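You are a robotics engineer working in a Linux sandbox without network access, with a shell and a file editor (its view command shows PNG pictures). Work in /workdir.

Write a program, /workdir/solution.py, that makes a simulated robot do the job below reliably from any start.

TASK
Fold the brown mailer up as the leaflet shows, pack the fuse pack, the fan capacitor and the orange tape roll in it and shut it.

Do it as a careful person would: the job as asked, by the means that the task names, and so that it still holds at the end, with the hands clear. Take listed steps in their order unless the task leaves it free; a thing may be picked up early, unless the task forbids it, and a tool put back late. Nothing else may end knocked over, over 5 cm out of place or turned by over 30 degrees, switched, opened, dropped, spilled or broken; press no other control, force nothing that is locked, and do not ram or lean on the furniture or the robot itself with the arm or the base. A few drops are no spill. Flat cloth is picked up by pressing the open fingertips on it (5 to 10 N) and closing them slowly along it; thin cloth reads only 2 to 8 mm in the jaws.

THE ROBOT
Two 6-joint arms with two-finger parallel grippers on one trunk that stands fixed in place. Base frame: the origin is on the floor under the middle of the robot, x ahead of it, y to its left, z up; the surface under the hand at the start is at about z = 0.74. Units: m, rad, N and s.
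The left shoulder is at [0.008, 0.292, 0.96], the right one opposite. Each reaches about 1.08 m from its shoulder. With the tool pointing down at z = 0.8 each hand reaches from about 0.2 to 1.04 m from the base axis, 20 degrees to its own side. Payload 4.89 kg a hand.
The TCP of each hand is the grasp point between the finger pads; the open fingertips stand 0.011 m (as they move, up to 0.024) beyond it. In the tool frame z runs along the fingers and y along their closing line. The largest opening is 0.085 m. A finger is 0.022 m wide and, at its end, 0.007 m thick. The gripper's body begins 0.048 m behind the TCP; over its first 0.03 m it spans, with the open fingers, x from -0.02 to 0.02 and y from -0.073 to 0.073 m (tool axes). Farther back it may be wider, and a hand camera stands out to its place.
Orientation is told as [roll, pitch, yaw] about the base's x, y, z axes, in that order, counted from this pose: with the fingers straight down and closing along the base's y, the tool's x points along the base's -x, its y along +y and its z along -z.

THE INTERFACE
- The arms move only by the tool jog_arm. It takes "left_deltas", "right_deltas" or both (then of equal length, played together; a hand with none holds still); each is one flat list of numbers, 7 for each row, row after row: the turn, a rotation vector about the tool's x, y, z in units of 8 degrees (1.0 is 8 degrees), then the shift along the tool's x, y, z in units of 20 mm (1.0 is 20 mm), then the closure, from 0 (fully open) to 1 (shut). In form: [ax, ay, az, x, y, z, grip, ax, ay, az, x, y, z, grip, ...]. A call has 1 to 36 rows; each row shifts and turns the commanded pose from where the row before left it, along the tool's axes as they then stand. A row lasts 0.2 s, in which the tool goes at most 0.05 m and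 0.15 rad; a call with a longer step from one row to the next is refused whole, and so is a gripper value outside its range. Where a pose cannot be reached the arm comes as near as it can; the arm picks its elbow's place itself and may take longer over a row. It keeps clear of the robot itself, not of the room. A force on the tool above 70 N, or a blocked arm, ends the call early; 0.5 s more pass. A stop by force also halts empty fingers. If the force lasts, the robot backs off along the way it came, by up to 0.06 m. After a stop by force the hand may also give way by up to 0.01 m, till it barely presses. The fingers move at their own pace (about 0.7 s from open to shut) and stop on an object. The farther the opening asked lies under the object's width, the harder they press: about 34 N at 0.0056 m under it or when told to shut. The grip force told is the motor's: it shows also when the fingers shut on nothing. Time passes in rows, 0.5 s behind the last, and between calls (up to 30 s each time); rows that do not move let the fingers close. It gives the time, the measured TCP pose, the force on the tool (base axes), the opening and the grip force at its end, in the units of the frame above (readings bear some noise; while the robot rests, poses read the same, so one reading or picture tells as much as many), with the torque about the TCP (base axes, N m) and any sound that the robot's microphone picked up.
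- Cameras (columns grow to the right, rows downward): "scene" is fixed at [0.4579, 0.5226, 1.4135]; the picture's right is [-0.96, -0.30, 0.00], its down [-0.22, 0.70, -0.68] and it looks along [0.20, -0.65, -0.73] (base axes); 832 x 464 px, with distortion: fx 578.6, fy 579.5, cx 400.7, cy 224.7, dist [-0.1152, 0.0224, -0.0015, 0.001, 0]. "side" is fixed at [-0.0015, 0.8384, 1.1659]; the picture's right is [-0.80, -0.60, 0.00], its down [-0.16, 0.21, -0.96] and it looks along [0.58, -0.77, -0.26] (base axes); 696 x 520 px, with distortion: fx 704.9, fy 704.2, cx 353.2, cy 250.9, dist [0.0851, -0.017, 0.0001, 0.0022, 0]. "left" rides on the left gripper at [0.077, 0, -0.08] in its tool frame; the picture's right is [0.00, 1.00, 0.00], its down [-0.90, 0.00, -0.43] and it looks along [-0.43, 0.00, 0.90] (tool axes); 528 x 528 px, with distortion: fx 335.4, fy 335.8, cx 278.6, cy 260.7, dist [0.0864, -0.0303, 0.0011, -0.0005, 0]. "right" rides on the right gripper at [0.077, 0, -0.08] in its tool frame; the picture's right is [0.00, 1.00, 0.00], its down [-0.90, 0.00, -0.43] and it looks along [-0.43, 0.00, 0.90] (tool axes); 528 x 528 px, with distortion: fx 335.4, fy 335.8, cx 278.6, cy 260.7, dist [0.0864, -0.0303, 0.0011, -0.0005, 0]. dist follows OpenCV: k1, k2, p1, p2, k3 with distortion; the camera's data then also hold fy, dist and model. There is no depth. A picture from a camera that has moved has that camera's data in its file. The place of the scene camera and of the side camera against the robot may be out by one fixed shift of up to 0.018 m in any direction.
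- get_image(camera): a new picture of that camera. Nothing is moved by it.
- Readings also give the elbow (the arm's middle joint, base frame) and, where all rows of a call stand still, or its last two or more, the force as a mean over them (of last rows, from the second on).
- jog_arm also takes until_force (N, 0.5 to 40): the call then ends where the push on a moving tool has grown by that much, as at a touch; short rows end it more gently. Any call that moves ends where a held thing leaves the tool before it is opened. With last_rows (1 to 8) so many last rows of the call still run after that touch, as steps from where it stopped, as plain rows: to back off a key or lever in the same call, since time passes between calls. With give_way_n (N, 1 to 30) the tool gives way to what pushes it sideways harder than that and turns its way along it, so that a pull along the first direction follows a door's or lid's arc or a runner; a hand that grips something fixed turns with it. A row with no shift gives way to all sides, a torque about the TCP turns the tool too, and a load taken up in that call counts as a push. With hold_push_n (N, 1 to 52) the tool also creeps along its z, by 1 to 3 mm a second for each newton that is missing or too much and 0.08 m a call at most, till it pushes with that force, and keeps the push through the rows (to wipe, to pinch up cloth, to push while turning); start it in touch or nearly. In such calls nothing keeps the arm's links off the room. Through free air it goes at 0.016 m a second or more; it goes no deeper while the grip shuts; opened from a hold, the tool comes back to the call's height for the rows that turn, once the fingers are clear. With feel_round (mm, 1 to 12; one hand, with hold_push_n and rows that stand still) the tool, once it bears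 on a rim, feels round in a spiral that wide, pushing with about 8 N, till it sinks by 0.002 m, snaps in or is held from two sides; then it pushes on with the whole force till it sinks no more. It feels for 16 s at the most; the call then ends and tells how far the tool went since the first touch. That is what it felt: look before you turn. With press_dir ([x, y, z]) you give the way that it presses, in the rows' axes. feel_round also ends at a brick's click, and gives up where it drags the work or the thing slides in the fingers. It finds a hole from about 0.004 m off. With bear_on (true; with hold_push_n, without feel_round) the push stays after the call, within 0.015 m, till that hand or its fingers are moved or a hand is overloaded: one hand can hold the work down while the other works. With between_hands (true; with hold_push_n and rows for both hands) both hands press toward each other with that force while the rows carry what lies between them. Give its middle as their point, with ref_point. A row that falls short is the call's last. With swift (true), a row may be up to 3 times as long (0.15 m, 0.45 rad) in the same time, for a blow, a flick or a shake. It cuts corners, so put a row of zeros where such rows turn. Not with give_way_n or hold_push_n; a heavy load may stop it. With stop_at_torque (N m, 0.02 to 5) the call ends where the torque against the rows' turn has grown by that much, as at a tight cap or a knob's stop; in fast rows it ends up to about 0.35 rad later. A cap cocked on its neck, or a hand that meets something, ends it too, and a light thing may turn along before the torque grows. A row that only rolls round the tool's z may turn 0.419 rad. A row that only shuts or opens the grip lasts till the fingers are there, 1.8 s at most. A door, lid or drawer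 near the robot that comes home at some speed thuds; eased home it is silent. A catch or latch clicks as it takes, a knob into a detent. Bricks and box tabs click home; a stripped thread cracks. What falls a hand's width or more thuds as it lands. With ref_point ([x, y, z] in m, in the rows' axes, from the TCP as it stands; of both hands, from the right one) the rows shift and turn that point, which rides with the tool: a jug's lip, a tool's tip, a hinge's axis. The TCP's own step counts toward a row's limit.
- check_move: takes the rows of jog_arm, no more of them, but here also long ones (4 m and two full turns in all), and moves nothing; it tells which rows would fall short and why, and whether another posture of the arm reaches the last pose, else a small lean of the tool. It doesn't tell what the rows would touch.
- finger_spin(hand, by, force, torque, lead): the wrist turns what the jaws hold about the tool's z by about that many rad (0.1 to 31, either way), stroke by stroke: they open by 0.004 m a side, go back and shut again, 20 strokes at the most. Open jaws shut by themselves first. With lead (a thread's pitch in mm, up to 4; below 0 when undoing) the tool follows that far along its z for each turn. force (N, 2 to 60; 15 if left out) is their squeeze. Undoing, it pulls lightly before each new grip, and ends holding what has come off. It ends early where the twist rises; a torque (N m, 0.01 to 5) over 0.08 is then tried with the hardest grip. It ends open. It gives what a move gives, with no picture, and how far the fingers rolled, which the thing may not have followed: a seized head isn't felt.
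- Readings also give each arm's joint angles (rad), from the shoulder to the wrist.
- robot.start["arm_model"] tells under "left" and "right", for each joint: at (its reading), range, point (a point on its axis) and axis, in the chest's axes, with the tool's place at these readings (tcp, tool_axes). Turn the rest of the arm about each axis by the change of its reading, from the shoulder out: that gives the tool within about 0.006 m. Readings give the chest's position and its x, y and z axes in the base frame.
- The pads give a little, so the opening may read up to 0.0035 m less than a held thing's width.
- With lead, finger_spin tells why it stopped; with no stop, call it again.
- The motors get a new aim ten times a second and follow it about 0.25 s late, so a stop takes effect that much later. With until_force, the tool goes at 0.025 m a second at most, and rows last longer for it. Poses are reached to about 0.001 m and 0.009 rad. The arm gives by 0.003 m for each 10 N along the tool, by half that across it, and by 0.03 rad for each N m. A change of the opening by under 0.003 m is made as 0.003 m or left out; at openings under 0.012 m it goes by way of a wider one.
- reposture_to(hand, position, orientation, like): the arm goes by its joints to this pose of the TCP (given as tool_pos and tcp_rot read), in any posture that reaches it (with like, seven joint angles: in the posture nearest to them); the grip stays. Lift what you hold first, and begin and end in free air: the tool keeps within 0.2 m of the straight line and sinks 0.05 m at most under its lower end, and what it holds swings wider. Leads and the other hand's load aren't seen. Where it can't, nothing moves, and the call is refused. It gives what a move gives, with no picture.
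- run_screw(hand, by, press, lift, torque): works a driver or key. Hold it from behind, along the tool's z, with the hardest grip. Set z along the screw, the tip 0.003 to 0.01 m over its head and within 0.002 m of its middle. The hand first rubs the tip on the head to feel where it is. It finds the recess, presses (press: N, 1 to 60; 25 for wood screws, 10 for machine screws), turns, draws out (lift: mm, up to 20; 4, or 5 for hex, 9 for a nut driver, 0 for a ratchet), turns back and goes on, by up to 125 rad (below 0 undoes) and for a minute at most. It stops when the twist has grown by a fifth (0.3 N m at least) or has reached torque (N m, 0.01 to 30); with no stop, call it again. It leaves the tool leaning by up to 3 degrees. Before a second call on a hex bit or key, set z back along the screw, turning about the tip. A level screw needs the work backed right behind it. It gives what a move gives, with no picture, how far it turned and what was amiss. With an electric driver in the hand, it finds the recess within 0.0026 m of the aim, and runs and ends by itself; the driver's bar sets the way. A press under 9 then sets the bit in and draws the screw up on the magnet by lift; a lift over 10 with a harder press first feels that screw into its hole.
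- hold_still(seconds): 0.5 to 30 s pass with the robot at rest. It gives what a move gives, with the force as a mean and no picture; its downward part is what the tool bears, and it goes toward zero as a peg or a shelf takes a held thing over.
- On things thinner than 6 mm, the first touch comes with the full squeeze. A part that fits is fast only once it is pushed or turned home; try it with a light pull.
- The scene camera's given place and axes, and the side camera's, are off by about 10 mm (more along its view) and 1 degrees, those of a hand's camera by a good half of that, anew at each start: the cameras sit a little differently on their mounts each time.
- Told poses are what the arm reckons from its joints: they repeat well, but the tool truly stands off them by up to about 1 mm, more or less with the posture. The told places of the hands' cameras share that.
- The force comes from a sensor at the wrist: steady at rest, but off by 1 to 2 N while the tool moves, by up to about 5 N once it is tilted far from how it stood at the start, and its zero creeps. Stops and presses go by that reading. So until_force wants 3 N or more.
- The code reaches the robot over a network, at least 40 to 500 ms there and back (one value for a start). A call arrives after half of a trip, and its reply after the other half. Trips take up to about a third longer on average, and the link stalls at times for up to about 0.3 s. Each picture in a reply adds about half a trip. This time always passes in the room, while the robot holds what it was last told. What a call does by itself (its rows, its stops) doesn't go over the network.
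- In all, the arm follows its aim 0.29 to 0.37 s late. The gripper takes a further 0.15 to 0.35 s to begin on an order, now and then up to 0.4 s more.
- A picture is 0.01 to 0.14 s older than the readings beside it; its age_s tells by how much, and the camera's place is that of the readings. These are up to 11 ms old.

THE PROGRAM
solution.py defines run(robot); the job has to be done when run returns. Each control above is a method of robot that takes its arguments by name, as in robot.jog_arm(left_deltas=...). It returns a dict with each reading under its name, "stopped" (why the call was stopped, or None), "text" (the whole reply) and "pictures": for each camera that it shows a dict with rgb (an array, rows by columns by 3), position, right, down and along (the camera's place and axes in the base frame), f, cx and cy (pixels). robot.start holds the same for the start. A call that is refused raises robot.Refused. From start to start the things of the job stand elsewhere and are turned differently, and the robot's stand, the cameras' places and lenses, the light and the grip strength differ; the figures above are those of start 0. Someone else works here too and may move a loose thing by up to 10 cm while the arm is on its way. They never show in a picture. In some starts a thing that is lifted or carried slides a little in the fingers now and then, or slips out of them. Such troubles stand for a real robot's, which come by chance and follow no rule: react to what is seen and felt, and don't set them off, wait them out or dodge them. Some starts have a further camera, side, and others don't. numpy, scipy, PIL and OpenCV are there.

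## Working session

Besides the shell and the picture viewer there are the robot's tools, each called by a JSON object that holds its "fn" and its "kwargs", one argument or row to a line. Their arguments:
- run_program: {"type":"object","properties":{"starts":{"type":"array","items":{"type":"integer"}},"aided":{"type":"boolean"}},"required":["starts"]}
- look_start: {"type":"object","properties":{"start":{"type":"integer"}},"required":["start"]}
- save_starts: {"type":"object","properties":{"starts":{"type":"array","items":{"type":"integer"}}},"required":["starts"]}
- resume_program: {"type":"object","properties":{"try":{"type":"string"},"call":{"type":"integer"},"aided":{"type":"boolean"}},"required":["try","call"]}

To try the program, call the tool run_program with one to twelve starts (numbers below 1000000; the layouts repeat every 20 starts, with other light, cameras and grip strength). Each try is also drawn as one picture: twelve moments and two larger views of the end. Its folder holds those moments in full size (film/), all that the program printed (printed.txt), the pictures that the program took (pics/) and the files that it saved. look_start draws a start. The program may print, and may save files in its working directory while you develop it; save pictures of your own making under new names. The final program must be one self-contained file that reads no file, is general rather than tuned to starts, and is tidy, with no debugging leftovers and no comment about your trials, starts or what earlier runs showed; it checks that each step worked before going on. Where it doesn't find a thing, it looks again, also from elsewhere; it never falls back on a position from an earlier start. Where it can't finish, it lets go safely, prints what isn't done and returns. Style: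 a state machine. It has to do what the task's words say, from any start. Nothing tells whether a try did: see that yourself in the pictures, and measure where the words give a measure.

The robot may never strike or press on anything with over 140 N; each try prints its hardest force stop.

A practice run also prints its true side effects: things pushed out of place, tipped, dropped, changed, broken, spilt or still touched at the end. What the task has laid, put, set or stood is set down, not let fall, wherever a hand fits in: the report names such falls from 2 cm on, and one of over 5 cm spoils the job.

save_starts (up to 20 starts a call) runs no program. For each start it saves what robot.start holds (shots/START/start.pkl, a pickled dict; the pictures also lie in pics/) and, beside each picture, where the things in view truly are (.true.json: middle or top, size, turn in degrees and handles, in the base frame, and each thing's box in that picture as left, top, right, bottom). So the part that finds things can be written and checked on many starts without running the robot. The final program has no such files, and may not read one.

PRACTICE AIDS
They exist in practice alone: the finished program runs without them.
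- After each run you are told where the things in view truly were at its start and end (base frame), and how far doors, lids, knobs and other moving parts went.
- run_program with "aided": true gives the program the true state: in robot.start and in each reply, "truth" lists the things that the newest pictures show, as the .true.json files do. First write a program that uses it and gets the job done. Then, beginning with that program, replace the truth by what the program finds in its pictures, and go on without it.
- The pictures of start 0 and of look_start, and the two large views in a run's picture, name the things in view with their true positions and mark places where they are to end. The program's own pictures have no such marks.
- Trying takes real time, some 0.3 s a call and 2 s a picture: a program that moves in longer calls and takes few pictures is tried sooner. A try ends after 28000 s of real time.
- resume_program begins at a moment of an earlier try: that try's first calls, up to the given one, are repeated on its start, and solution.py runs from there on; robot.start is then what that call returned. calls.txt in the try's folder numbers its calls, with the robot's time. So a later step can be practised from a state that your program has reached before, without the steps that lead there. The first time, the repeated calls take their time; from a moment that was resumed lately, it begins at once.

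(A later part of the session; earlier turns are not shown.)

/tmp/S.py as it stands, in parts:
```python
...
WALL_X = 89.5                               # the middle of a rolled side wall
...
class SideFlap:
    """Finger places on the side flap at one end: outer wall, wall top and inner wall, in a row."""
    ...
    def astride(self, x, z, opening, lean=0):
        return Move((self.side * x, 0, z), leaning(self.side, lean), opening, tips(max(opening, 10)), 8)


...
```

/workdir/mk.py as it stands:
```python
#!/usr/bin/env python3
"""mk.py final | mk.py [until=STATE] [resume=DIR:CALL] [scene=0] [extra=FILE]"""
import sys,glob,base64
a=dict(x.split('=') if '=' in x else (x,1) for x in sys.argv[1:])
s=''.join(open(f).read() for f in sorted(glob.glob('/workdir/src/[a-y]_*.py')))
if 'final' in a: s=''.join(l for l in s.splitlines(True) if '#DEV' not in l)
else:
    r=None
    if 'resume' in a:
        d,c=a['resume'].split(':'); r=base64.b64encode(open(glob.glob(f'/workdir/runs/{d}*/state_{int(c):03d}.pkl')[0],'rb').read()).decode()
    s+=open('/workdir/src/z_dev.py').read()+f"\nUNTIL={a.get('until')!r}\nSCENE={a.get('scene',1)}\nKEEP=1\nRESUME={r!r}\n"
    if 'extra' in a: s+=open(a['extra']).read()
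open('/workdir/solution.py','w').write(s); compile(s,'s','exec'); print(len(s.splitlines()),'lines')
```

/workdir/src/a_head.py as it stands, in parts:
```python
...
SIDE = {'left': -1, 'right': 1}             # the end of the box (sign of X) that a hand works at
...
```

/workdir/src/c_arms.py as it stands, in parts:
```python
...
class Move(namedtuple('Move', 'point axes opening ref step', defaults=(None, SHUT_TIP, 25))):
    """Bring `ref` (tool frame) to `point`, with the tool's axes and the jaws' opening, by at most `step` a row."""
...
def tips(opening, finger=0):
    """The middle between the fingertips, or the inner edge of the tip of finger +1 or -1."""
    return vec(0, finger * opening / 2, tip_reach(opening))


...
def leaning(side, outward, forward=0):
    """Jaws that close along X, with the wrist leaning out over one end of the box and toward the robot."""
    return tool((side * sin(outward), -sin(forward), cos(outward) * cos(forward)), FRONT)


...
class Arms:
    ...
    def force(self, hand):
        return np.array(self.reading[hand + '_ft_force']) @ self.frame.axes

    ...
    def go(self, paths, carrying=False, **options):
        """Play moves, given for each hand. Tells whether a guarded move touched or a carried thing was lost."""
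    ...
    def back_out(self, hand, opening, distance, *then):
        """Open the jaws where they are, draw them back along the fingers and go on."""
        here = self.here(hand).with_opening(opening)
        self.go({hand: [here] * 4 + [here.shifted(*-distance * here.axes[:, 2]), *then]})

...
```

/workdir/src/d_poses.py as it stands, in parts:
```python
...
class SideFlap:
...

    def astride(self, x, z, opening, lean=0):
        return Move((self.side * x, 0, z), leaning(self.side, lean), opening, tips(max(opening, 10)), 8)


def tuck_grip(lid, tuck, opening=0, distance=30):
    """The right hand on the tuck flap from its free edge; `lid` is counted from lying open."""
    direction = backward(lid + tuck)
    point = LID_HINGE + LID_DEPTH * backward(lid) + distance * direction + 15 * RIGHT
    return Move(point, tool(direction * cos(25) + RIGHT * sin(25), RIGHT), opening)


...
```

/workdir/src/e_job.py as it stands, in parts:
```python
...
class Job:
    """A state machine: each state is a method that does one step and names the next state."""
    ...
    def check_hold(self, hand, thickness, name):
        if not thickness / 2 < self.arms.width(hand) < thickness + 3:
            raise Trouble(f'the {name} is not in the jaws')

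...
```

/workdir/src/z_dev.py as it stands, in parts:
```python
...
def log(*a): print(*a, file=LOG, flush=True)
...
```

{"fn": "run_program", "kwargs": {
  "starts": [12,15,1,4,7,10],
  "aided": true
}}

```text
start 12: the program ran to its end; ended at 697 s after 358 calls; force stops 0; side effects: none; picture: runs/042_start12/film.png
truly, at the start (base frame, m): brown mailer middle [0.706, -0.09, 0.741], turned -67.0 degrees; fuse pack middle [0.8, 0.231, 0.749], turned -6.0 degrees; brown mailer inside top [0.71, -0.088, 0.743], turned -67.0 degrees; fan capacitor middle [0.904, -0.214, 0.749], turned 121.0 degrees; orange tape roll middle [0.65, -0.346, 0.749], turned -28.0 degrees; brown mailer left inner wall middle [0.624, 0.103, 0.741], turned to 0.0 degrees (shut 90.0, open 0.0); brown mailer left lid wing middle [0.828, 0.08, 0.741], turned to 0.0 degrees (shut 90.0, open 0.0); brown mailer left wall top middle [0.64, 0.067, 0.741], turned to 0.0 degrees (shut 90.0, open 0.0); brown mailer left back ear middle [0.743, 0.05, 0.741], turned to 0.0 degrees (shut 90.0, open 0.0); brown mailer left outer wall middle [0.655, 0.03, 0.741], turned to -0.0 degrees (shut 90.0, open 0.0); brown mailer right front ear middle [0.669, -0.23, 0.741], turned to -0.0 degrees (shut 90.0, open 0.0); brown mailer left front ear middle [0.579, -0.02, 0.741], turned to -0.0 degrees (shut 90.0, open 0.0); brown mailer lid middle [0.871, -0.02, 0.741], turned to -0.0 degrees (shut 90.0, open 0.0); brown mailer back wall middle [0.789, -0.054, 0.741], turned to -0.0 degrees (shut 90.0, open 0.0); brown mailer tuck flap middle [0.95, 0.014, 0.741], turned to -0.0 degrees (shut 90.0, open 0.0); brown mailer right inner wall middle [0.788, -0.282, 0.741], turned to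 0.0 degrees (shut 90.0, open 0.0)
truly, at the end (base frame, m): brown mailer middle [0.634, 0.0, 0.741], turned -90.0 degrees; fuse pack middle [0.662, 0.009, 0.752], turned -90.0 degrees; brown mailer inside top [0.638, 0.0, 0.743], turned -90.0 degrees; fan capacitor middle [0.856, -0.387, 0.749], turned 90.0 degrees; orange tape roll middle [0.616, -0.044, 0.752], turned -25.0 degrees; brown mailer left lid wing middle [0.697, 0.11, 0.866], turned to 0.0 degrees (shut 90.0, open 0.0); brown mailer right lid wing middle [0.698, -0.108, 0.866], turned to 0.3 degrees (shut 90.0, open 0.0); brown mailer left wall top middle [0.634, 0.091, 0.814], turned to 93.4 degrees (shut 90.0, open 0.0); brown mailer right wall top middle [0.635, -0.09, 0.814], turned to 91.9 degrees (shut 90.0, open 0.0); brown mailer left front ear middle [0.604, 0.09, 0.777], turned to 89.5 degrees (shut 90.0, open 0.0); brown mailer right front ear middle [0.605, -0.09, 0.777], turned to 89.5 degrees (shut 90.0, open 0.0); brown mailer left outer wall middle [0.634, 0.094, 0.778], turned to 89.6 degrees (shut 90.0, open 0.0); brown mailer right outer wall middle [0.635, -0.093, 0.778], turned to 89.6 degrees (shut 90.0, open 0.0); brown mailer left inner wall middle [0.634, 0.087, 0.778], turned to 86.0 degrees (shut 90.0, open 0.0); brown mailer right inner wall middle [0.635, -0.086, 0.778], turned to 87.5 degrees (shut 90.0, open 0.0); brown mailer left back ear middle [0.665, 0.091, 0.777], turned to 89.5 degrees (shut 90.0, open 0.0)
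truly, parts that move: brown mailer left inner wall turns from 90 (shut) to 0 (open) degrees: 0 at the start, 0 to 109.7 on the way, 86 at the end; brown mailer left lid wing turns from 90 (shut) to 0 (open) degrees: 0 at the start, 0 to 0 on the way, 0 at the end; brown mailer left wall top turns from 90 (shut) to 0 (open) degrees: 0 at the start, 0 to 99.2 on the way, 93.4 at the end; brown mailer left back ear turns from 90 (shut) to 0 (open) degrees: 0 at the start, -14.5 to 167.4 on the way, 89.5 at the end; brown mailer left outer wall turns from 90 (shut) to 0 (open) degrees: -0 at the start, -2.6 to 90.5 on the way, 89.6 at the end; brown mailer right front ear turns from 90 (shut) to 0 (open) degrees: -0 at the start, -0 to 167.2 on the way, 89.5 at the end; brown mailer left front ear turns from 90 (shut) to 0 (open) degrees: -0 at the start, -0 to 169.5 on the way, 89.5 at the end; brown mailer lid turns from 90 (shut) to 0 (open) degrees: -0 at the start, -23.7 to 0.4 on the way, -8.1 at the end
Not done: "pack" and all steps after it, because the fan capacitor could not be packed.

start 15: the program ran to its end; ended at 695 s after 322 calls; force stops 0; side effects: none; picture: runs/042_start15/film.png
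truly, at the start (base frame, m): brown mailer middle [0.693, -0.034, 0.741], turned -108.0 degrees; fuse pack middle [0.681, 0.38, 0.749], turned 59.0 degrees; brown mailer inside top [0.697, -0.035, 0.743], turned -108.0 degrees; fan capacitor middle [0.719, -0.337, 0.749], turned 44.0 degrees; orange tape roll middle [0.914, -0.268, 0.749], turned 26.0 degrees; brown mailer right inner wall middle [0.627, -0.232, 0.741], turned to 0.0 degrees (shut 90.0, open 0.0); brown mailer right wall top middle [0.64, -0.195, 0.741], turned to 0.0 degrees (shut 90.0, open 0.0); brown mailer right outer wall middle [0.652, -0.157, 0.741], turned to -0.0 degrees (shut 90.0, open 0.0); brown mailer right back ear middle [0.742, -0.17, 0.741], turned to 0.0 degrees (shut 90.0, open 0.0); brown mailer right front ear middle [0.573, -0.113, 0.741], turned to -0.0 degrees (shut 90.0, open 0.0); brown mailer right lid wing middle [0.828, -0.194, 0.741], turned to 0.0 degrees (shut 90.0, open 0.0); brown mailer back wall middle [0.779, -0.062, 0.741], turned to -0.0 degrees (shut 90.0, open 0.0); brown mailer left front ear middle [0.645, 0.103, 0.741], turned to -0.0 degrees (shut 90.0, open 0.0); brown mailer front wall middle [0.608, -0.005, 0.741], turned to -0.0 degrees (shut 90.0, open 0.0); brown mailer lid middle [0.864, -0.09, 0.741], turned to -0.0 degrees (shut 90.0, open 0.0); brown mailer left outer wall middle [0.735, 0.09, 0.741], turned to -0.0 degrees (shut 90.0, open 0.0)
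truly, at the end (base frame, m): brown mailer middle [0.636, 0.001, 0.741], turned -90.0 degrees; fuse pack middle [0.664, 0.01, 0.752], turned 90.0 degrees; brown mailer inside top [0.64, 0.001, 0.743], turned -90.0 degrees; fan capacitor middle [0.612, 0.021, 0.752], turned 90.0 degrees; orange tape roll middle [0.615, -0.045, 0.752], turned 22.0 degrees; brown mailer tuck flap middle [0.62, 0.001, 0.923], turned to 50.8 degrees (shut 90.0, open 0.0); brown mailer lid middle [0.67, 0.001, 0.864], turned to 19.8 degrees (shut 90.0, open 0.0); brown mailer right lid wing middle [0.645, -0.08, 0.853], turned to 91.6 degrees (shut 90.0, open 0.0); brown mailer left lid wing middle [0.645, 0.082, 0.853], turned to 92.0 degrees (shut 90.0, open 0.0); brown mailer right wall top middle [0.636, -0.089, 0.814], turned to 91.2 degrees (shut 90.0, open 0.0); brown mailer left wall top middle [0.635, 0.092, 0.814], turned to 92.7 degrees (shut 90.0, open 0.0); brown mailer back wall middle [0.689, 0.002, 0.778], turned to 90.8 degrees (shut 90.0, open 0.0); brown mailer front wall middle [0.582, 0.001, 0.778], turned to 90.0 degrees (shut 90.0, open 0.0); brown mailer right inner wall middle [0.636, -0.085, 0.778], turned to 88.2 degrees (shut 90.0, open 0.0); brown mailer right back ear middle [0.665, -0.089, 0.776], turned to 89.5 degrees (shut 90.0, open 0.0); brown mailer right outer wall middle [0.636, -0.092, 0.778], turned to 89.6 degrees (shut 90.0, open 0.0)
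truly, parts that move: brown mailer right inner wall turns from 90 (shut) to 0 (open) degrees: 0 at the start, 0 to 109.9 on the way, 88.2 at the end; brown mailer right wall top turns from 90 (shut) to 0 (open) degrees: 0 at the start, 0 to 94.1 on the way, 91.2 at the end; brown mailer right outer wall turns from 90 (shut) to 0 (open) degrees: -0 at the start, -0.7 to 90.5 on the way, 89.6 at the end; brown mailer right back ear turns from 90 (shut) to 0 (open) degrees: 0 at the start, -39.7 to 155.6 on the way, 89.5 at the end; brown mailer right front ear turns from 90 (shut) to 0 (open) degrees: -0 at the start, -0 to 170.2 on the way, 89.6 at the end; brown mailer right lid wing turns from 90 (shut) to 0 (open) degrees: 0 at the start, 0 to 161.3 on the way, 91.6 at the end; brown mailer back wall turns from 90 (shut) to 0 (open) degrees: -0 at the start, -0 to 151.7 on the way, 90.8 at the end; brown mailer left front ear turns from 90 (shut) to 0 (open) degrees: -0 at the start, -0 to 168.1 on the way, 89.8 at the end
Not done: "shut" and all steps after it, because a pose is out of reach.

start 1: the program ran to its end; ended at 427 s after 193 calls; force stops 0; side effects: none; picture: runs/042_start1/film.png
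truly, at the start (base frame, m): brown mailer middle [0.628, -0.195, 0.741], turned -19.0 degrees; fuse pack middle [0.643, 0.265, 0.749], turned 113.0 degrees; brown mailer inside top [0.629, -0.191, 0.743], turned -19.0 degrees; fan capacitor middle [0.528, -0.42, 0.749], turned -110.0 degrees; orange tape roll middle [0.855, -0.376, 0.749], turned 70.0 degrees; brown mailer left lid wing middle [0.582, 0.009, 0.741], turned to 0.0 degrees (shut 90.0, open 0.0); brown mailer tuck flap middle [0.713, 0.056, 0.741], turned to -0.0 degrees (shut 90.0, open 0.0); brown mailer left back ear middle [0.549, -0.074, 0.741], turned to 0.0 degrees (shut 90.0, open 0.0); brown mailer lid middle [0.685, -0.025, 0.741], turned to -0.0 degrees (shut 90.0, open 0.0); brown mailer back wall middle [0.657, -0.109, 0.741], turned to -0.0 degrees (shut 90.0, open 0.0); brown mailer left wall top middle [0.467, -0.141, 0.741], turned to -0.0 degrees (shut 90.0, open 0.0); brown mailer left outer wall middle [0.505, -0.154, 0.741], turned to -0.0 degrees (shut 90.0, open 0.0); brown mailer left inner wall middle [0.43, -0.128, 0.741], turned to -0.0 degrees (shut 90.0, open 0.0); brown mailer right lid wing middle [0.789, -0.06, 0.741], turned to 0.0 degrees (shut 90.0, open 0.0); brown mailer front wall middle [0.599, -0.281, 0.741], turned to 0.0 degrees (shut 90.0, open 0.0); brown mailer right front ear middle [0.708, -0.316, 0.741], turned to -0.0 degrees (shut 90.0, open 0.0)
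truly, at the end (base frame, m): brown mailer middle [0.567, 0.001, 0.741], turned -92.0 degrees; fuse pack middle [0.697, 0.332, 0.749], turned 90.0 degrees; brown mailer inside top [0.571, 0.001, 0.743], turned -92.0 degrees; fan capacitor middle [0.532, -0.484, 0.749], turned -89.0 degrees; orange tape roll middle [0.855, -0.376, 0.749], turned 70.0 degrees; brown mailer right wall top middle [0.562, -0.139, 0.801], turned to 37.7 degrees (shut 90.0, open 0.0); brown mailer left inner wall middle [0.574, 0.21, 0.742], turned to 0.3 degrees (shut 90.0, open 0.0); brown mailer right lid wing middle [0.646, -0.111, 0.863], turned to 0.2 degrees (shut 90.0, open 0.0); brown mailer right inner wall middle [0.563, -0.105, 0.817], turned to 71.7 degrees (shut 90.0, open 0.0); brown mailer left lid wing middle [0.653, 0.107, 0.863], turned to 0.1 degrees (shut 90.0, open 0.0); brown mailer left front ear middle [0.504, 0.117, 0.774], turned to 0.1 degrees (shut 90.0, open 0.0); brown mailer left wall top middle [0.573, 0.17, 0.742], turned to 0.4 degrees (shut 90.0, open 0.0); brown mailer right outer wall middle [0.563, -0.116, 0.77], turned to 50.6 degrees (shut 90.0, open 0.0); brown mailer right front ear middle [0.519, -0.088, 0.783], turned to 89.5 degrees (shut 90.0, open 0.0); brown mailer left outer wall middle [0.571, 0.131, 0.742], turned to 0.0 degrees (shut 90.0, open 0.0); brown mailer right back ear middle [0.601, -0.091, 0.78], turned to 88.4 degrees (shut 90.0, open 0.0)
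truly, parts that move: brown mailer left lid wing turns from 90 (shut) to 0 (open) degrees: 0 at the start, 0 to 0.1 on the way, 0.1 at the end; brown mailer tuck flap turns from 90 (shut) to 0 (open) degrees: -0 at the start, -0.9 to -0 on the way, -0.9 at the end; brown mailer left back ear turns from 90 (shut) to 0 (open) degrees: 0 at the start, -11.2 to 0.1 on the way, -11.2 at the end; brown mailer lid turns from 90 (shut) to 0 (open) degrees: -0 at the start, -20.6 to 1.7 on the way, -6.2 at the end; brown mailer back wall turns from 90 (shut) to 0 (open) degrees: -0 at the start, -0 to 148.4 on the way, 79.3 at the end; brown mailer left wall top turns from 90 (shut) to 0 (open) degrees: -0 at the start, -0 to 0.4 on the way, 0.4 at the end; brown mailer left outer wall turns from 90 (shut) to 0 (open) degrees: -0 at the start, -2.5 to 2.6 on the way, 0 at the end; brown mailer left inner wall turns from 90 (shut) to 0 (open) degrees: -0 at the start, -0 to 0.3 on the way, 0.3 at the end
Not done: "right_side" and all steps after it, because the tabs of the right wall did not click home.

start 4: the program ran to its end; ended at 575 s after 282 calls; force stops 0; side effects: none; picture: runs/042_start4/film.png
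truly, at the start (base frame, m): brown mailer middle [0.534, -0.019, 0.741], turned -142.0 degrees; fuse pack middle [0.615, 0.219, 0.749], turned 114.0 degrees; brown mailer inside top [0.536, -0.023, 0.743], turned -142.0 degrees; fan capacitor middle [0.631, -0.372, 0.749], turned 77.0 degrees; orange tape roll middle [0.58, -0.285, 0.749], turned 131.0 degrees; brown mailer right lid wing middle [0.559, -0.227, 0.741], turned to 0.0 degrees (shut 90.0, open 0.0); brown mailer tuck flap middle [0.698, -0.227, 0.741], turned to -0.0 degrees (shut 90.0, open 0.0); brown mailer left front ear middle [0.568, 0.121, 0.741], turned to -0.0 degrees (shut 90.0, open 0.0); brown mailer lid middle [0.645, -0.16, 0.741], turned to -0.0 degrees (shut 90.0, open 0.0); brown mailer front wall middle [0.478, 0.051, 0.741], turned to 0.0 degrees (shut 90.0, open 0.0); brown mailer left outer wall middle [0.636, 0.061, 0.741], turned to -0.0 degrees (shut 90.0, open 0.0); brown mailer right back ear middle [0.5, -0.16, 0.741], turned to 0.0 degrees (shut 90.0, open 0.0); brown mailer left wall top middle [0.667, 0.086, 0.741], turned to 0.0 degrees (shut 90.0, open 0.0); brown mailer left inner wall middle [0.698, 0.11, 0.741], turned to 0.0 degrees (shut 90.0, open 0.0); brown mailer left back ear middle [0.679, -0.019, 0.741], turned to 0.0 degrees (shut 90.0, open 0.0); brown mailer back wall middle [0.59, -0.091, 0.741], turned to -0.0 degrees (shut 90.0, open 0.0)
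truly, at the end (base frame, m): brown mailer middle [0.532, -0.059, 0.741], turned -81.0 degrees; fuse pack middle [0.561, -0.051, 0.752], turned 99.0 degrees; brown mailer inside top [0.536, -0.059, 0.743], turned -81.0 degrees; fan capacitor middle [0.679, -0.372, 0.749], turned 90.0 degrees; orange tape roll middle [0.567, -0.112, 0.752], turned 130.0 degrees; brown mailer right lid wing middle [0.609, -0.157, 0.866], turned to 0.2 degrees (shut 90.0, open 0.0); brown mailer right wall top middle [0.546, -0.148, 0.814], turned to 91.8 degrees (shut 90.0, open 0.0); brown mailer right front ear middle [0.517, -0.153, 0.777], turned to 89.5 degrees (shut 90.0, open 0.0); brown mailer right outer wall middle [0.547, -0.151, 0.778], turned to 89.6 degrees (shut 90.0, open 0.0); brown mailer right inner wall middle [0.546, -0.144, 0.778], turned to 87.6 degrees (shut 90.0, open 0.0); brown mailer tuck flap middle [0.6, -0.048, 0.951], turned to -0.8 degrees (shut 90.0, open 0.0); brown mailer right back ear middle [0.576, -0.143, 0.777], turned to 89.5 degrees (shut 90.0, open 0.0); brown mailer left lid wing middle [0.574, 0.058, 0.866], turned to -1.3 degrees (shut 90.0, open 0.0); brown mailer lid middle [0.591, -0.049, 0.867], turned to -5.6 degrees (shut 90.0, open 0.0); brown mailer front wall middle [0.478, -0.068, 0.778], turned to 89.7 degrees (shut 90.0, open 0.0); brown mailer left wall top middle [0.517, 0.03, 0.814], turned to 93.2 degrees (shut 90.0, open 0.0)
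truly, parts that move: brown mailer right lid wing turns from 90 (shut) to 0 (open) degrees: 0 at the start, 0 to 0.2 on the way, 0.2 at the end; brown mailer tuck flap turns from 90 (shut) to 0 (open) degrees: -0 at the start, -1 to -0 on the way, -0.8 at the end; brown mailer left front ear turns from 90 (shut) to 0 (open) degrees: -0 at the start, -0 to 167.5 on the way, 90 at the end; brown mailer lid turns from 90 (shut) to 0 (open) degrees: -0 at the start, -22.3 to 0.9 on the way, -5.6 at the end; brown mailer front wall turns from 90 (shut) to 0 (open) degrees: 0 at the start, -4.4 to 119.7 on the way, 89.7 at the end; brown mailer left outer wall turns from 90 (shut) to 0 (open) degrees: -0 at the start, -2.5 to 90.5 on the way, 89.7 at the end; brown mailer right back ear turns from 90 (shut) to 0 (open) degrees: 0 at the start, -31.5 to 153.9 on the way, 89.5 at the end; brown mailer left wall top turns from 90 (shut) to 0 (open) degrees: 0 at the start, 0 to 99.2 on the way, 93.2 at the end
Not done: "pack" and all steps after it, because the box was not found.

start 7: the program ran to its end; ended at 661 s after 327 calls; force stops 0; side effects: none; picture: runs/042_start7/film.png
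truly, at the start (base frame, m): brown mailer middle [0.567, 0.072, 0.741], turned -41.0 degrees; fuse pack middle [0.734, 0.418, 0.749], turned 128.0 degrees; brown mailer inside top [0.57, 0.075, 0.743], turned -41.0 degrees; fan capacitor middle [0.477, -0.177, 0.749], turned -2.0 degrees; orange tape roll middle [0.724, -0.236, 0.749], turned 60.0 degrees; brown mailer left lid wing middle [0.601, 0.279, 0.741], turned to 0.0 degrees (shut 90.0, open 0.0); brown mailer tuck flap middle [0.739, 0.273, 0.741], turned to -0.0 degrees (shut 90.0, open 0.0); brown mailer lid middle [0.684, 0.209, 0.741], turned to -0.0 degrees (shut 90.0, open 0.0); brown mailer left back ear middle [0.538, 0.214, 0.741], turned to 0.0 degrees (shut 90.0, open 0.0); brown mailer back wall middle [0.626, 0.141, 0.741], turned to -0.0 degrees (shut 90.0, open 0.0); brown mailer right lid wing middle [0.766, 0.137, 0.741], turned to 0.0 degrees (shut 90.0, open 0.0); brown mailer left outer wall middle [0.468, 0.157, 0.741], turned to -0.0 degrees (shut 90.0, open 0.0); brown mailer left wall top middle [0.438, 0.183, 0.741], turned to 0.0 degrees (shut 90.0, open 0.0); brown mailer right front ear middle [0.596, -0.069, 0.741], turned to -0.0 degrees (shut 90.0, open 0.0); brown mailer left inner wall middle [0.408, 0.208, 0.741], turned to 0.0 degrees (shut 90.0, open 0.0); brown mailer right back ear middle [0.712, 0.066, 0.741], turned to 0.0 degrees (shut 90.0, open 0.0)
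truly, at the end (base frame, m): brown mailer middle [0.561, 0.001, 0.742], turned -90.0 degrees; fuse pack middle [0.588, 0.008, 0.752], turned 90.0 degrees; brown mailer inside top [0.565, 0.001, 0.743], turned -90.0 degrees; fan capacitor middle [0.545, 0.019, 0.752], turned -90.0 degrees; orange tape roll middle [0.541, -0.048, 0.752], turned 58.0 degrees; brown mailer left lid wing middle [0.622, 0.11, 0.866], turned to 0.0 degrees (shut 90.0, open 0.0); brown mailer left wall top middle [0.561, 0.091, 0.814], turned to 94.8 degrees (shut 90.0, open 0.0); brown mailer left front ear middle [0.531, 0.091, 0.777], turned to 89.5 degrees (shut 90.0, open 0.0); brown mailer left outer wall middle [0.561, 0.094, 0.778], turned to 89.7 degrees (shut 90.0, open 0.0); brown mailer left inner wall middle [0.561, 0.088, 0.778], turned to 85.5 degrees (shut 90.0, open 0.0); brown mailer left back ear middle [0.591, 0.091, 0.777], turned to 89.5 degrees (shut 90.0, open 0.0); green toy tub middle [0.685, -0.9, 0.762], turned -90.0 degrees; brown mailer tuck flap middle [0.634, 0.001, 0.951], turned to -0.9 degrees (shut 90.0, open 0.0); brown mailer lid middle [0.623, 0.001, 0.867], turned to -6.7 degrees (shut 90.0, open 0.0)
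truly, parts that move: brown mailer left lid wing turns from 90 (shut) to 0 (open) degrees: 0 at the start, 0 to 0 on the way, 0 at the end; brown mailer tuck flap turns from 90 (shut) to 0 (open) degrees: -0 at the start, -0.9 to -0 on the way, -0.9 at the end; brown mailer lid turns from 90 (shut) to 0 (open) degrees: -0 at the start, -21 to 1.4 on the way, -6.7 at the end; brown mailer left back ear turns from 90 (shut) to 0 (open) degrees: 0 at the start, -11.6 to 168.6 on the way, 89.5 at the end; brown mailer back wall turns from 90 (shut) to 0 (open) degrees: -0 at the start, -0 to 148.6 on the way, 89.3 at the end; brown mailer right lid wing turns from 90 (shut) to 0 (open) degrees: 0 at the start, 0 to 0.2 on the way, 0.2 at the end; brown mailer left outer wall turns from 90 (shut) to 0 (open) degrees: -0 at the start, -2.7 to 90.5 on the way, 89.7 at the end; brown mailer left wall top turns from 90 (shut) to 0 (open) degrees: 0 at the start, 0 to 99.1 on the way, 94.8 at the end
Not done: "pack" and all steps after it, because a pose is out of reach.

start 10: the program ran to its end; ended at 414 s after 193 calls; force stops 0; side effects: none; picture: runs/042_start10/film.png
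truly, at the start (base frame, m): brown mailer middle [0.53, -0.026, 0.741], turned -74.0 degrees; fuse pack middle [0.523, 0.324, 0.749], turned -74.0 degrees; brown mailer inside top [0.534, -0.025, 0.743], turned -74.0 degrees; fan capacitor middle [0.713, -0.245, 0.749], turned -49.0 degrees; orange tape roll middle [0.433, -0.244, 0.749], turned -12.0 degrees; brown mailer left lid wing middle [0.671, 0.128, 0.741], turned to 0.0 degrees (shut 90.0, open 0.0); brown mailer left back ear middle [0.584, 0.108, 0.741], turned to 0.0 degrees (shut 90.0, open 0.0); brown mailer right inner wall middle [0.588, -0.227, 0.741], turned to 0.0 degrees (shut 90.0, open 0.0); brown mailer tuck flap middle [0.784, 0.048, 0.741], turned to -0.0 degrees (shut 90.0, open 0.0); brown mailer left inner wall middle [0.472, 0.175, 0.741], turned to 0.0 degrees (shut 90.0, open 0.0); brown mailer lid middle [0.702, 0.024, 0.741], turned to -0.0 degrees (shut 90.0, open 0.0); brown mailer left wall top middle [0.482, 0.137, 0.741], turned to 0.0 degrees (shut 90.0, open 0.0); brown mailer right wall top middle [0.577, -0.189, 0.741], turned to 0.0 degrees (shut 90.0, open 0.0); brown mailer left outer wall middle [0.494, 0.099, 0.741], turned to -0.0 degrees (shut 90.0, open 0.0); brown mailer right outer wall middle [0.566, -0.151, 0.741], turned to -0.0 degrees (shut 90.0, open 0.0); brown mailer back wall middle [0.617, -0.001, 0.741], turned to -0.0 degrees (shut 90.0, open 0.0)
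truly, at the end (base frame, m): brown mailer middle [0.568, 0.003, 0.741], turned -92.0 degrees; fuse pack middle [0.437, 0.336, 0.749], turned -90.0 degrees; brown mailer inside top [0.572, 0.003, 0.743], turned -92.0 degrees; fan capacitor middle [0.748, -0.308, 0.749], turned -90.0 degrees; orange tape roll middle [0.432, -0.404, 0.749], turned -15.0 degrees; brown mailer right wall top middle [0.562, -0.137, 0.801], turned to 36.4 degrees (shut 90.0, open 0.0); brown mailer left inner wall middle [0.576, 0.212, 0.742], turned to 0.0 degrees (shut 90.0, open 0.0); brown mailer right lid wing middle [0.646, -0.109, 0.863], turned to 0.2 degrees (shut 90.0, open 0.0); brown mailer right inner wall middle [0.563, -0.104, 0.817], turned to 72.1 degrees (shut 90.0, open 0.0); brown mailer left lid wing middle [0.655, 0.109, 0.863], turned to 0.1 degrees (shut 90.0, open 0.0); brown mailer left front ear middle [0.505, 0.12, 0.774], turned to 0.4 degrees (shut 90.0, open 0.0); brown mailer left wall top middle [0.575, 0.173, 0.742], turned to 0.1 degrees (shut 90.0, open 0.0); brown mailer right outer wall middle [0.563, -0.114, 0.77], turned to 50.3 degrees (shut 90.0, open 0.0); brown mailer right front ear middle [0.519, -0.085, 0.783], turned to 89.5 degrees (shut 90.0, open 0.0); brown mailer left outer wall middle [0.573, 0.133, 0.741], turned to -0.0 degrees (shut 90.0, open 0.0); brown mailer right back ear middle [0.601, -0.089, 0.78], turned to 87.2 degrees (shut 90.0, open 0.0)
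truly, parts that move: brown mailer left lid wing turns from 90 (shut) to 0 (open) degrees: 0 at the start, 0 to 0.1 on the way, 0.1 at the end; brown mailer left back ear turns from 90 (shut) to 0 (open) degrees: 0 at the start, -12.3 to 0.1 on the way, -12.3 at the end; brown mailer right inner wall turns from 90 (shut) to 0 (open) degrees: 0 at the start, -0.1 to 121.1 on the way, 72.1 at the end; brown mailer tuck flap turns from 90 (shut) to 0 (open) degrees: -0 at the start, -0.8 to -0 on the way, -0.8 at the end; brown mailer left inner wall turns from 90 (shut) to 0 (open) degrees: 0 at the start, 0 to 0 on the way, 0 at the end; brown mailer lid turns from 90 (shut) to 0 (open) degrees: -0 at the start, -22 to 1.4 on the way, -7.2 at the end; brown mailer left wall top turns from 90 (shut) to 0 (open) degrees: 0 at the start, 0 to 0.1 on the way, 0.1 at the end; brown mailer right wall top turns from 90 (shut) to 0 (open) degrees: 0 at the start, -0.1 to 66.6 on the way, 36.4 at the end
Not done: "right_side" and all steps after it, because the tabs of the right wall did not click home.
```

```bash
cd /workdir; grep -h -E '^(table|flaps)' runs/042*/log.txt; f(){ sed 's/lfe90 //; s/lbe90 //; s/rfe90 //; s/rbe90 //; s/ t0 / /'; }; ./lg 042_start1/ '' 0 >/dev/null 2>&1; grep -E '^== (check_place|crease_b|right_)' runs/042_start1/log.txt | cut -c1-130; grep -E 'roll_side|raise_side' runs/042_start1/log.txt | head -19 | cut -c1-170 | f;  grep -E '^== (check_place|crease_b|right_)' runs/042_start10/log.txt | cut -c1-130
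```

```text
table 740.000047999984 [ 0. -0.  0.]
flaps 44 [1.7, -0.9, 0.0] -0.3091181389922326
table 739.500155999687 [-0. -0.  0.]
flaps 45 [0.6, 0.2, 0.0] 0.21031825470217314
table 740.400095999872 [0. 0. 0.]
flaps 44 [0.0, -0.4, 0.0] 0.010514225555738221
table 739.7003479987591 [0. 0. 0.]
flaps 44 [-0.0, 0.2, 0.0] 0.0008645971465739422
table 739.700119999864 [-0.  0.  1.]
flaps 45 [0.9, 1.2, 0.0] -0.2112604982346511
table 739.8001919997441 [ 0. -0.  1.]
flaps 44 [0.6, 0.2, 0.0] 0.011527763814001446
== check_place after call 103 box [560 0 -90] edge [448 0 0] F90 B64 |[1 0 2] y0 t0 {'fan ': '[526 -487 0]', 'fuse': '[689 334 0]'
== crease_back_wall after call 107 box [560 0 -90] edge [448 0 0] F90 B65 |[1 0 2] y0 t0 {'fan ': '[526 -487 0]', 'fuse': '[689 33
== right_ears after call 115 box [560 0 -90] edge [448 0 0] F90 B82 L-6 lbe-11 rbe-11 |[1 0 2] y0 t0 {'fan ': '[526 -487 0]', 'fus
== right_side after call 130 box [560 0 -90] edge [448 0 0] F90 B83 L-6 lbe-11 rfe96 |[1 -1 2] y0 t0 {'fan ': '[526 -487 0]', 'fus
131 raise_side:1078 l[-34 -54 61]e[0 0 0]w2.7/32 r[290 0 61]e[0 0 1]w0.0/29 F[-1 -1 0][-1 1 1] F84 B82 L-6 lbe-11 lo3 rfe96 |[0 -1 15] y0 t7 
132 raise_side:1079 r[236 -1 8]e[0 -1 0]w0.0/29 F[-1 0 0][0 1 1] F84 B82 L-6 lbe-11 lo3 rfe96 |[0 -1 15] y0 t7 
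133 raise_side:1080 r[168 2 77]e[2 2 2]w50.5/0 F[-7 -1 0][5 3 4] F83 B82 lbe-11 rfe96 rbe88 ro38 rt11 ri9 |[-6 -2 9] y0 t7 
134 raise_side:1083 r[155 1 11]e[1 1 0]w49.8/0 F[-3 -1 0][1 2 1] F82 B81 lbe-11 rfe96 rbe88 ro61 rt4 |[-5 -1 11] y0 t8 
135 raise_side:1084 l[-30 -54 46]e[0 0 2]w2.7/32 F[-5 -1 5][1 2 1] F90 B80 lbe-11 rfe96 rbe88 ro67 rt4 |[-1 0 3] y0 t1 
136 roll_side:1091 r[98 0 52]e[0 0 0]w69.2/0 F[-4 -1 3][2 2 1] F90 B80 L-6 rfe96 rbe91 ro90 rt34 ri13 |[-1 0 2] y0 
137 roll_side:1093 r[44 0 68]e[0 0 1]w57.4/1 F[-3 -1 3][0 1 4] F90 B80 L-6 rfe96 rbe91 ro90 rt65 ri39 |[-1 0 2] y0 
138 roll_side:1093 r[54 0 47]e[0 0 1]w40.3/1 F[-3 -1 3][-1 1 3] F90 B81 L-6 rfe96 ro90 rt66 ri72 |[0 0 2] y0 
139 roll_side:1093 r[65 0 36]e[-1 0 1]w27.0/1 F[-2 -1 3][-2 0 2] F90 B81 L-6 rfe95 ro90 rt65 ri92 |[0 0 2] y0 
140 roll_side:1095 r[81 0 16]e[-1 0 1]w27.0/1 F[-2 0 3][-1 0 2] F90 B81 lbe-11 rbe89 ro89 rt67 ri97 |[0 0 2] y0 
141 roll_side:1095 r[85 0 15]e[0 0 0]w17.5/2 F[-3 -1 4][1 0 2] F90 B81 lbe-11 ro90 rt67 ri106 |[-1 0 2] y0 
142 roll_side:1095 r[88 0 15]e[0 0 0]w11.0/3 F[-4 0 4][1 0 0] F90 B81 lbe-11 ro90 rt67 ri112 |[-1 0 2] y0 
143 roll_side:1095 r[90 0 14]e[0 0 -2]w9.1/37 F[-2 0 3][1 -1 -2] F90 B81 lbe-11 ro90 rt66 ri114 |[0 0 2] y0 
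144 roll_side:1100 r[89 0 14]e[0 0 4]w9.1/38 F[-2 1 2][1 -2 9] F90 B81 lbe-11 ro90 rt66 ri114 |[-1 0 2] y0 
145 roll_side:1100 r[89 0 14]e[0 0 8]w9.1/37 F[-2 2 1][3 -5 16] F90 B81 lbe-11 ro90 rt66 ri114 |[-1 0 2] y0 
146 roll_side:1100 r[89 1 14]e[0 1 12]w9.1/38 F[-2 2 2][4 -7 28] F90 B81 lbe-11 ro90 rt66 ri114 |[-1 0 2] y0 
147 roll_side:1100 r[89 1 14]e[0 1 16]w9.1/37 F[-3 3 2][5 -11 39] F90 B81 lbe-11 ro90 rt67 ri113 |[-1 0 2] y1 
148 roll_side:1100 r[89 1 14]e[-1 1 20]w9.1/38 F[-3 3 2][4 -11 46] F90 B81 lbe-11 ro90 rt69 ri111 |[-1 1 2] y1 
149 roll_side:1101 r[89 1 94]e[0 0 0]w22.0/0 F[-2 0 1][0 0 1] F90 B80 L-6 rbe88 ro51 rt39 ri68 |[0 -1 2] y0 
== check_place after call 104 box [560 0 -90] edge [352 0 0] F90 B64 |[0 0 2] y0 t1 {'fuse': '[433 335 1]', 'oran': '[437 -406 -89
== crease_back_wall after call 108 box [560 0 -90] edge [352 0 0] F90 B64 |[0 0 2] y0 t1 {'fuse': '[433 335 1]', 'oran': '[437 -40
== right_ears after call 116 box [560 0 -90] edge [352 0 0] F89 B83 L-7 lbe-12 rbe-12 |[0 0 3] y0 t1 {'fuse': '[433 335 1]', 'oran
== right_side after call 131 box [560 0 -90] edge [352 0 0] F90 B85 L-7 lbe-12 rfe97 |[-1 0 2] y0 t0 {'fuse': '[433 335 1]', 'oran
```

```bash
cd /workdir; cat > dev/x1.py <<'E'
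def roll_side(self, hand):
    arms, side, flap = self.arms, SIDE[hand], SideFlap(SIDE[hand])
    arms.clicks = 0
    self.go(hand, *map(flap.on_outer_wall, (15, 22, 30, 38, 45, 52, 60, 67, 75, 80, 85, 89)))
    for folds in ((35, 40, 45, 50, 55), (60, 65, 70), (75, 80)):
        self.go(hand, *map(flap.squeeze, folds))
    for place in ((82, 15, 28, 3), (85, 15, 20, 2), (88, 15, 14), (WALL_X, 15, 10)):
        self.go(hand, *[flap.astride(*place)] * 3)
    for depth in range(10, -8, -2):
        self.go(hand, *[flap.astride(WALL_X, depth, 10)] * 3)
        if arms.force(hand)[2] > 40: break
    arms.back_out(hand, 22, 80)
Job.roll_side = roll_side
E
./mk.py resume=042_start1/:130 until=left_ears extra=dev/x1.py 2>&1 | tail -1; sed -i 's#runs/{d}\*/state#runs/{d}/state#' mk.py; ./mk.py resume=042_start1:130 until=left_ears extra=dev/x1.py
```

```text
IndexError: list index out of range
1377 lines
```

{"fn": "resume_program", "kwargs": {
  "try": "runs/042_start1",
  "call": 130,
  "aided": true
}}

```text
start 1: the program ran to its end; ended at 340 s after 26 calls; force stops 0; side effects: pk box front is still touched; picture: runs/043_start1/film.png
truly, at the start (base frame, m): brown mailer middle [0.628, -0.195, 0.741], turned -19.0 degrees; fuse pack middle [0.643, 0.265, 0.749], turned 113.0 degrees; brown mailer inside top [0.629, -0.191, 0.743], turned -19.0 degrees; fan capacitor middle [0.528, -0.42, 0.749], turned -110.0 degrees; orange tape roll middle [0.855, -0.376, 0.749], turned 70.0 degrees; brown mailer left lid wing middle [0.582, 0.009, 0.741], turned to 0.0 degrees (shut 90.0, open 0.0); brown mailer tuck flap middle [0.713, 0.056, 0.741], turned to -0.0 degrees (shut 90.0, open 0.0); brown mailer left back ear middle [0.549, -0.074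, 0.741], turned to 0.0 degrees (shut 90.0, open 0.0); brown mailer lid middle [0.685, -0.025, 0.741], turned to -0.0 degrees (shut 90.0, open 0.0); brown mailer back wall middle [0.657, -0.109, 0.741], turned to -0.0 degrees (shut 90.0, open 0.0); brown mailer left wall top middle [0.467, -0.141, 0.741], turned to -0.0 degrees (shut 90.0, open 0.0); brown mailer left outer wall middle [0.505, -0.154, 0.741], turned to -0.0 degrees (shut 90.0, open 0.0); brown mailer left inner wall middle [0.43, -0.128, 0.741], turned to -0.0 degrees (shut 90.0, open 0.0); brown mailer right lid wing middle [0.789, -0.06, 0.741], turned to 0.0 degrees (shut 90.0, open 0.0); brown mailer front wall middle [0.599, -0.281, 0.741], turned to 0.0 degrees (shut 90.0, open 0.0); brown mailer right front ear middle [0.708, -0.316, 0.741], turned to -0.0 degrees (shut 90.0, open 0.0)
truly, at the end (base frame, m): brown mailer middle [0.56, 0.0, 0.742], turned -90.0 degrees; fuse pack middle [0.697, 0.332, 0.749], turned 90.0 degrees; brown mailer inside top [0.564, 0.0, 0.744], turned -90.0 degrees; fan capacitor middle [0.532, -0.484, 0.749], turned -89.0 degrees; orange tape roll middle [0.855, -0.376, 0.749], turned 70.0 degrees; brown mailer right wall top middle [0.561, -0.09, 0.816], turned to 71.6 degrees (shut 90.0, open 0.0); brown mailer front wall middle [0.506, 0.0, 0.779], turned to 89.4 degrees (shut 90.0, open 0.0); brown mailer right inner wall middle [0.561, -0.086, 0.781], turned to 107.6 degrees (shut 90.0, open 0.0); brown mailer right outer wall middle [0.561, -0.093, 0.779], turned to 89.9 degrees (shut 90.0, open 0.0); brown mailer right back ear middle [0.596, -0.09, 0.78], turned to 89.5 degrees (shut 90.0, open 0.0); brown mailer right front ear middle [0.53, -0.09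, 0.777], turned to 89.5 degrees (shut 90.0, open 0.0); brown mailer left front ear middle [0.506, 0.114, 0.778], turned to 0.1 degrees (shut 90.0, open 0.0); brown mailer right lid wing middle [0.638, -0.109, 0.864], turned to 0.2 degrees (shut 90.0, open 0.0); brown mailer lid middle [0.638, 0.0, 0.865], turned to -6.3 degrees (shut 90.0, open 0.0); brown mailer left outer wall middle [0.56, 0.13, 0.743], turned to 0.3 degrees (shut 90.0, open 0.0); brown mailer back wall middle [0.62, 0.0, 0.778], turned to 81.8 degrees (shut 90.0, open 0.0)
truly, parts that move: brown mailer left lid wing turns from 90 (shut) to 0 (open) degrees: 0 at the start, 0 to 0.1 on the way, 0.1 at the end; brown mailer tuck flap turns from 90 (shut) to 0 (open) degrees: -0 at the start, -0.9 to -0 on the way, -0.9 at the end; brown mailer left back ear turns from 90 (shut) to 0 (open) degrees: 0 at the start, -11.2 to 0.1 on the way, -11.2 at the end; brown mailer lid turns from 90 (shut) to 0 (open) degrees: -0 at the start, -20.6 to 1.7 on the way, -6.3 at the end; brown mailer back wall turns from 90 (shut) to 0 (open) degrees: -0 at the start, -0 to 148.4 on the way, 81.8 at the end; brown mailer left wall top turns from 90 (shut) to 0 (open) degrees: -0 at the start, -0 to 0.3 on the way, 0.3 at the end; brown mailer left outer wall turns from 90 (shut) to 0 (open) degrees: -0 at the start, -2.5 to 2.6 on the way, 0.3 at the end; brown mailer left inner wall turns from 90 (shut) to 0 (open) degrees: -0 at the start, -0 to -0 on the way, -0 at the end
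dev stop
```

```bash
cd /workdir; cat > lg <<'E'
#!/bin/bash
# lg RUNGLOB [grep pattern] [tail n] [width]
for d in /workdir/runs/$1; do echo "## $(basename $d): $(tail -1 $d/printed.txt | cut -c1-200)"; grep -E -- "${2:-.}" $d/log.txt | tail -${3:-60} | sed -E 's/ [lr][fb]e90//g; s/ t0( |$)/ /; s/ y-?0 / /; s/ e?\[0 0 0\]/ /g; s/e\[0 0 0\]//g' | cut -c1-${4:-170}; done
E
./lg '043*' roll_side 14
```

```text
## 043_start1: dev stop
141 roll_side:1372 r[82 0 15]w27.0/0 F[0 -1 0][-1 1 1] F90 B81 lbe-11 rfe91 rbe89 ro89 rt71 ri93 |[0 0 2] 
142 roll_side:1372 r[85 0 15]w20.1/0 F[0 0 -1][-2 0 1] F90 B81 lbe-11 rbe89 ro89 rt71 ri99 |[0 0 2] 
143 roll_side:1372 r[87 0 15]e[-1 0 0]w14.4/1 F[0 -1 0][-1 1 0] F89 B81 lbe-11 ro90 rt68 ri107 |[0 0 2] 
144 roll_side:1372 r[90 0 14]e[0 0 -1]w9.1/7 F[-1 -1 0][0 0 0] F90 B81 lbe-11 ro90 rt68 ri112 |[0 0 2] 
145 roll_side:1374 r[90 0 14]e[0 0 4]w9.1/7 F[-1 0 0][1 -2 9] F90 B81 lbe-11 ro90 rt68 ri112 |[0 0 2] 
146 roll_side:1374 r[90 0 12]e[0 0 4]w9.1/7 F[-1 0 0][1 -1 10] F90 B81 lbe-11 ro90 rt68 ri112 |[0 0 2] 
147 roll_side:1374 r[90 1 10]e[0 1 4]w9.1/7 F[-1 0 0][1 -1 10] F90 B81 lbe-11 ro90 rt68 ri112 |[-1 0 2] 
148 roll_side:1374 r[90 1 8]e[0 1 4]w9.1/7 F[-1 0 0][-1 0 10] F90 B81 lbe-11 ro90 rt68 ri112 |[-1 0 2] 
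149 roll_side:1374 r[90 1 7]e[0 1 5]w9.1/7 F[-1 0 0][-2 0 10] F90 B81 lbe-11 ro90 rt69 ri111 |[0 0 2] 
150 roll_side:1374 r[90 1 6]e[0 1 6]w9.1/7 F[-1 -1 0][1 2 12] F90 B81 lbe-11 ro90 rt69 ri111 |[0 0 2] 
151 roll_side:1374 r[90 1 5]e[0 1 7]w9.1/7 F[-1 0 0][-1 -1 16] F90 B81 lbe-11 ro90 rt69 ri111 |[-1 0 2] 
152 roll_side:1374 r[90 1 5]e[0 1 9]w9.1/7 F[-1 0 0][0 -2 21] F90 B82 lbe-11 ro90 rt71 ri109 |[-1 0 2] 
153 roll_side:1374 r[90 1 4]e[0 1 10]w9.1/8 F[-1 0 0][2 -2 25] F90 B82 lbe-11 ro90 rt73 ri107 |[-1 0 2] 
154 roll_side:1376 r[90 1 84]w22.0/0 F[-1 -1 0][0 1 0] F89 B82 L-6 ro90 rt72 ri108 |[0 0 2] 
```

```bash
cd /workdir; python3 - <<'E'
def sub(s,a,b):
    assert s.count(a)==1,(s.count(a),a); return s.replace(a,b)
def between(s,a,b,new):
    i=s.index(a); j=s.index(b,i); return s[:i]+new+s[j:]
p='src/d_poses.py'; s=open(p).read()
s=between(s,"    def astride(","\n\ndef tuck_grip",'''    def astride(self, x, z, opening, outward=0, forward=16):
        """A finger on either side of the rolled wall. Leaning forward brings the palm's edge down on its top."""
        return Move((self.side * x, 0.9 * forward, z), leaning(self.side, outward, forward), opening, tips(opening), 8)
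''')
open(p,'w').write(s)
p='src/e_job.py'; s=open(p).read()
s=between(s,"            for place in ((82, 15, 28, 3)","            arms.back_out(hand, 22, 80)",'''            for place in ((82, 18, 28, 3, 0), (85, 18, 20, 2, 8), (88, 18, 14), (WALL_X, 18, 10)):
                self.go(hand, *[flap.astride(*place)] * 3)
            self.check_hold(hand, 9, 'rolled side wall')
            for depth in range(10, -10, -3):
                self.go(hand, *[flap.astride(WALL_X, depth, 10)] * 3)
                if arms.clicks or arms.force(hand)[2] > 48:
                    break
''')
open(p,'w').write(s)
E
./mk.py resume=042_start1:130 until=pack
```

```text
1365 lines
```

{"fn": "resume_program", "kwargs": {
  "try": "runs/042_start1",
  "call": 130,
  "aided": true
}}

```text
start 1: the program ran to its end; ended at 469 s after 82 calls; force stops 0; side effects: none; picture: runs/044_start1/film.png
truly, at the start (base frame, m): brown mailer middle [0.628, -0.195, 0.741], turned -19.0 degrees; fuse pack middle [0.643, 0.265, 0.749], turned 113.0 degrees; brown mailer inside top [0.629, -0.191, 0.743], turned -19.0 degrees; fan capacitor middle [0.528, -0.42, 0.749], turned -110.0 degrees; orange tape roll middle [0.855, -0.376, 0.749], turned 70.0 degrees; brown mailer left lid wing middle [0.582, 0.009, 0.741], turned to 0.0 degrees (shut 90.0, open 0.0); brown mailer tuck flap middle [0.713, 0.056, 0.741], turned to -0.0 degrees (shut 90.0, open 0.0); brown mailer left back ear middle [0.549, -0.074, 0.741], turned to 0.0 degrees (shut 90.0, open 0.0); brown mailer lid middle [0.685, -0.025, 0.741], turned to -0.0 degrees (shut 90.0, open 0.0); brown mailer back wall middle [0.657, -0.109, 0.741], turned to -0.0 degrees (shut 90.0, open 0.0); brown mailer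 left wall top middle [0.467, -0.141, 0.741], turned to -0.0 degrees (shut 90.0, open 0.0); brown mailer left outer wall middle [0.505, -0.154, 0.741], turned to -0.0 degrees (shut 90.0, open 0.0); brown mailer left inner wall middle [0.43, -0.128, 0.741], turned to -0.0 degrees (shut 90.0, open 0.0); brown mailer right lid wing middle [0.789, -0.06, 0.741], turned to 0.0 degrees (shut 90.0, open 0.0); brown mailer front wall middle [0.599, -0.281, 0.741], turned to 0.0 degrees (shut 90.0, open 0.0); brown mailer right front ear middle [0.708, -0.316, 0.741], turned to -0.0 degrees (shut 90.0, open 0.0)
truly, at the end (base frame, m): brown mailer middle [0.56, -0.001, 0.742], turned -90.0 degrees; fuse pack middle [0.697, 0.332, 0.749], turned 90.0 degrees; brown mailer inside top [0.564, -0.001, 0.743], turned -90.0 degrees; fan capacitor middle [0.532, -0.484, 0.749], turned -89.0 degrees; orange tape roll middle [0.855, -0.376, 0.749], turned 70.0 degrees; brown mailer left lid wing middle [0.621, 0.108, 0.866], turned to 0.1 degrees (shut 90.0, open 0.0); brown mailer right lid wing middle [0.622, -0.11, 0.866], turned to 0.2 degrees (shut 90.0, open 0.0); brown mailer left wall top middle [0.56, 0.089, 0.814], turned to 94.8 degrees (shut 90.0, open 0.0); brown mailer right wall top middle [0.56, -0.091, 0.814], turned to 91.6 degrees (shut 90.0, open 0.0); brown mailer left front ear middle [0.53, 0.089, 0.777], turned to 89.5 degrees (shut 90.0, open 0.0); brown mailer right front ear middle [0.53, -0.091, 0.777], turned to 89.5 degrees (shut 90.0, open 0.0); brown mailer left outer wall middle [0.56, 0.093, 0.778], turned to 89.7 degrees (shut 90.0, open 0.0); brown mailer right outer wall middle [0.56, -0.094, 0.778], turned to 89.6 degrees (shut 90.0, open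 0.0); brown mailer left inner wall middle [0.56, 0.086, 0.778], turned to 85.5 degrees (shut 90.0, open 0.0); brown mailer right inner wall middle [0.56, -0.087, 0.778], turned to 87.8 degrees (shut 90.0, open 0.0); brown mailer left back ear middle [0.59, 0.089, 0.777], turned to 89.5 degrees (shut 90.0, open 0.0)
truly, parts that move: brown mailer left lid wing turns from 90 (shut) to 0 (open) degrees: 0 at the start, 0 to 0.1 on the way, 0.1 at the end; brown mailer tuck flap turns from 90 (shut) to 0 (open) degrees: -0 at the start, -0.9 to -0 on the way, -0.9 at the end; brown mailer left back ear turns from 90 (shut) to 0 (open) degrees: 0 at the start, -11.2 to 168.5 on the way, 89.5 at the end; brown mailer lid turns from 90 (shut) to 0 (open) degrees: -0 at the start, -6.3 to -0 on the way, -6.3 at the end; brown mailer back wall turns from 90 (shut) to 0 (open) degrees: -0 at the start, -0 to 89.2 on the way, 89.2 at the end; brown mailer left wall top turns from 90 (shut) to 0 (open) degrees: -0 at the start, -0 to 99.1 on the way, 94.8 at the end; brown mailer left outer wall turns from 90 (shut) to 0 (open) degrees: -0 at the start, -0 to 90.5 on the way, 89.7 at the end; brown mailer left inner wall turns from 90 (shut) to 0 (open) degrees: -0 at the start, -0 to 109.2 on the way, 85.5 at the end
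dev stop
```

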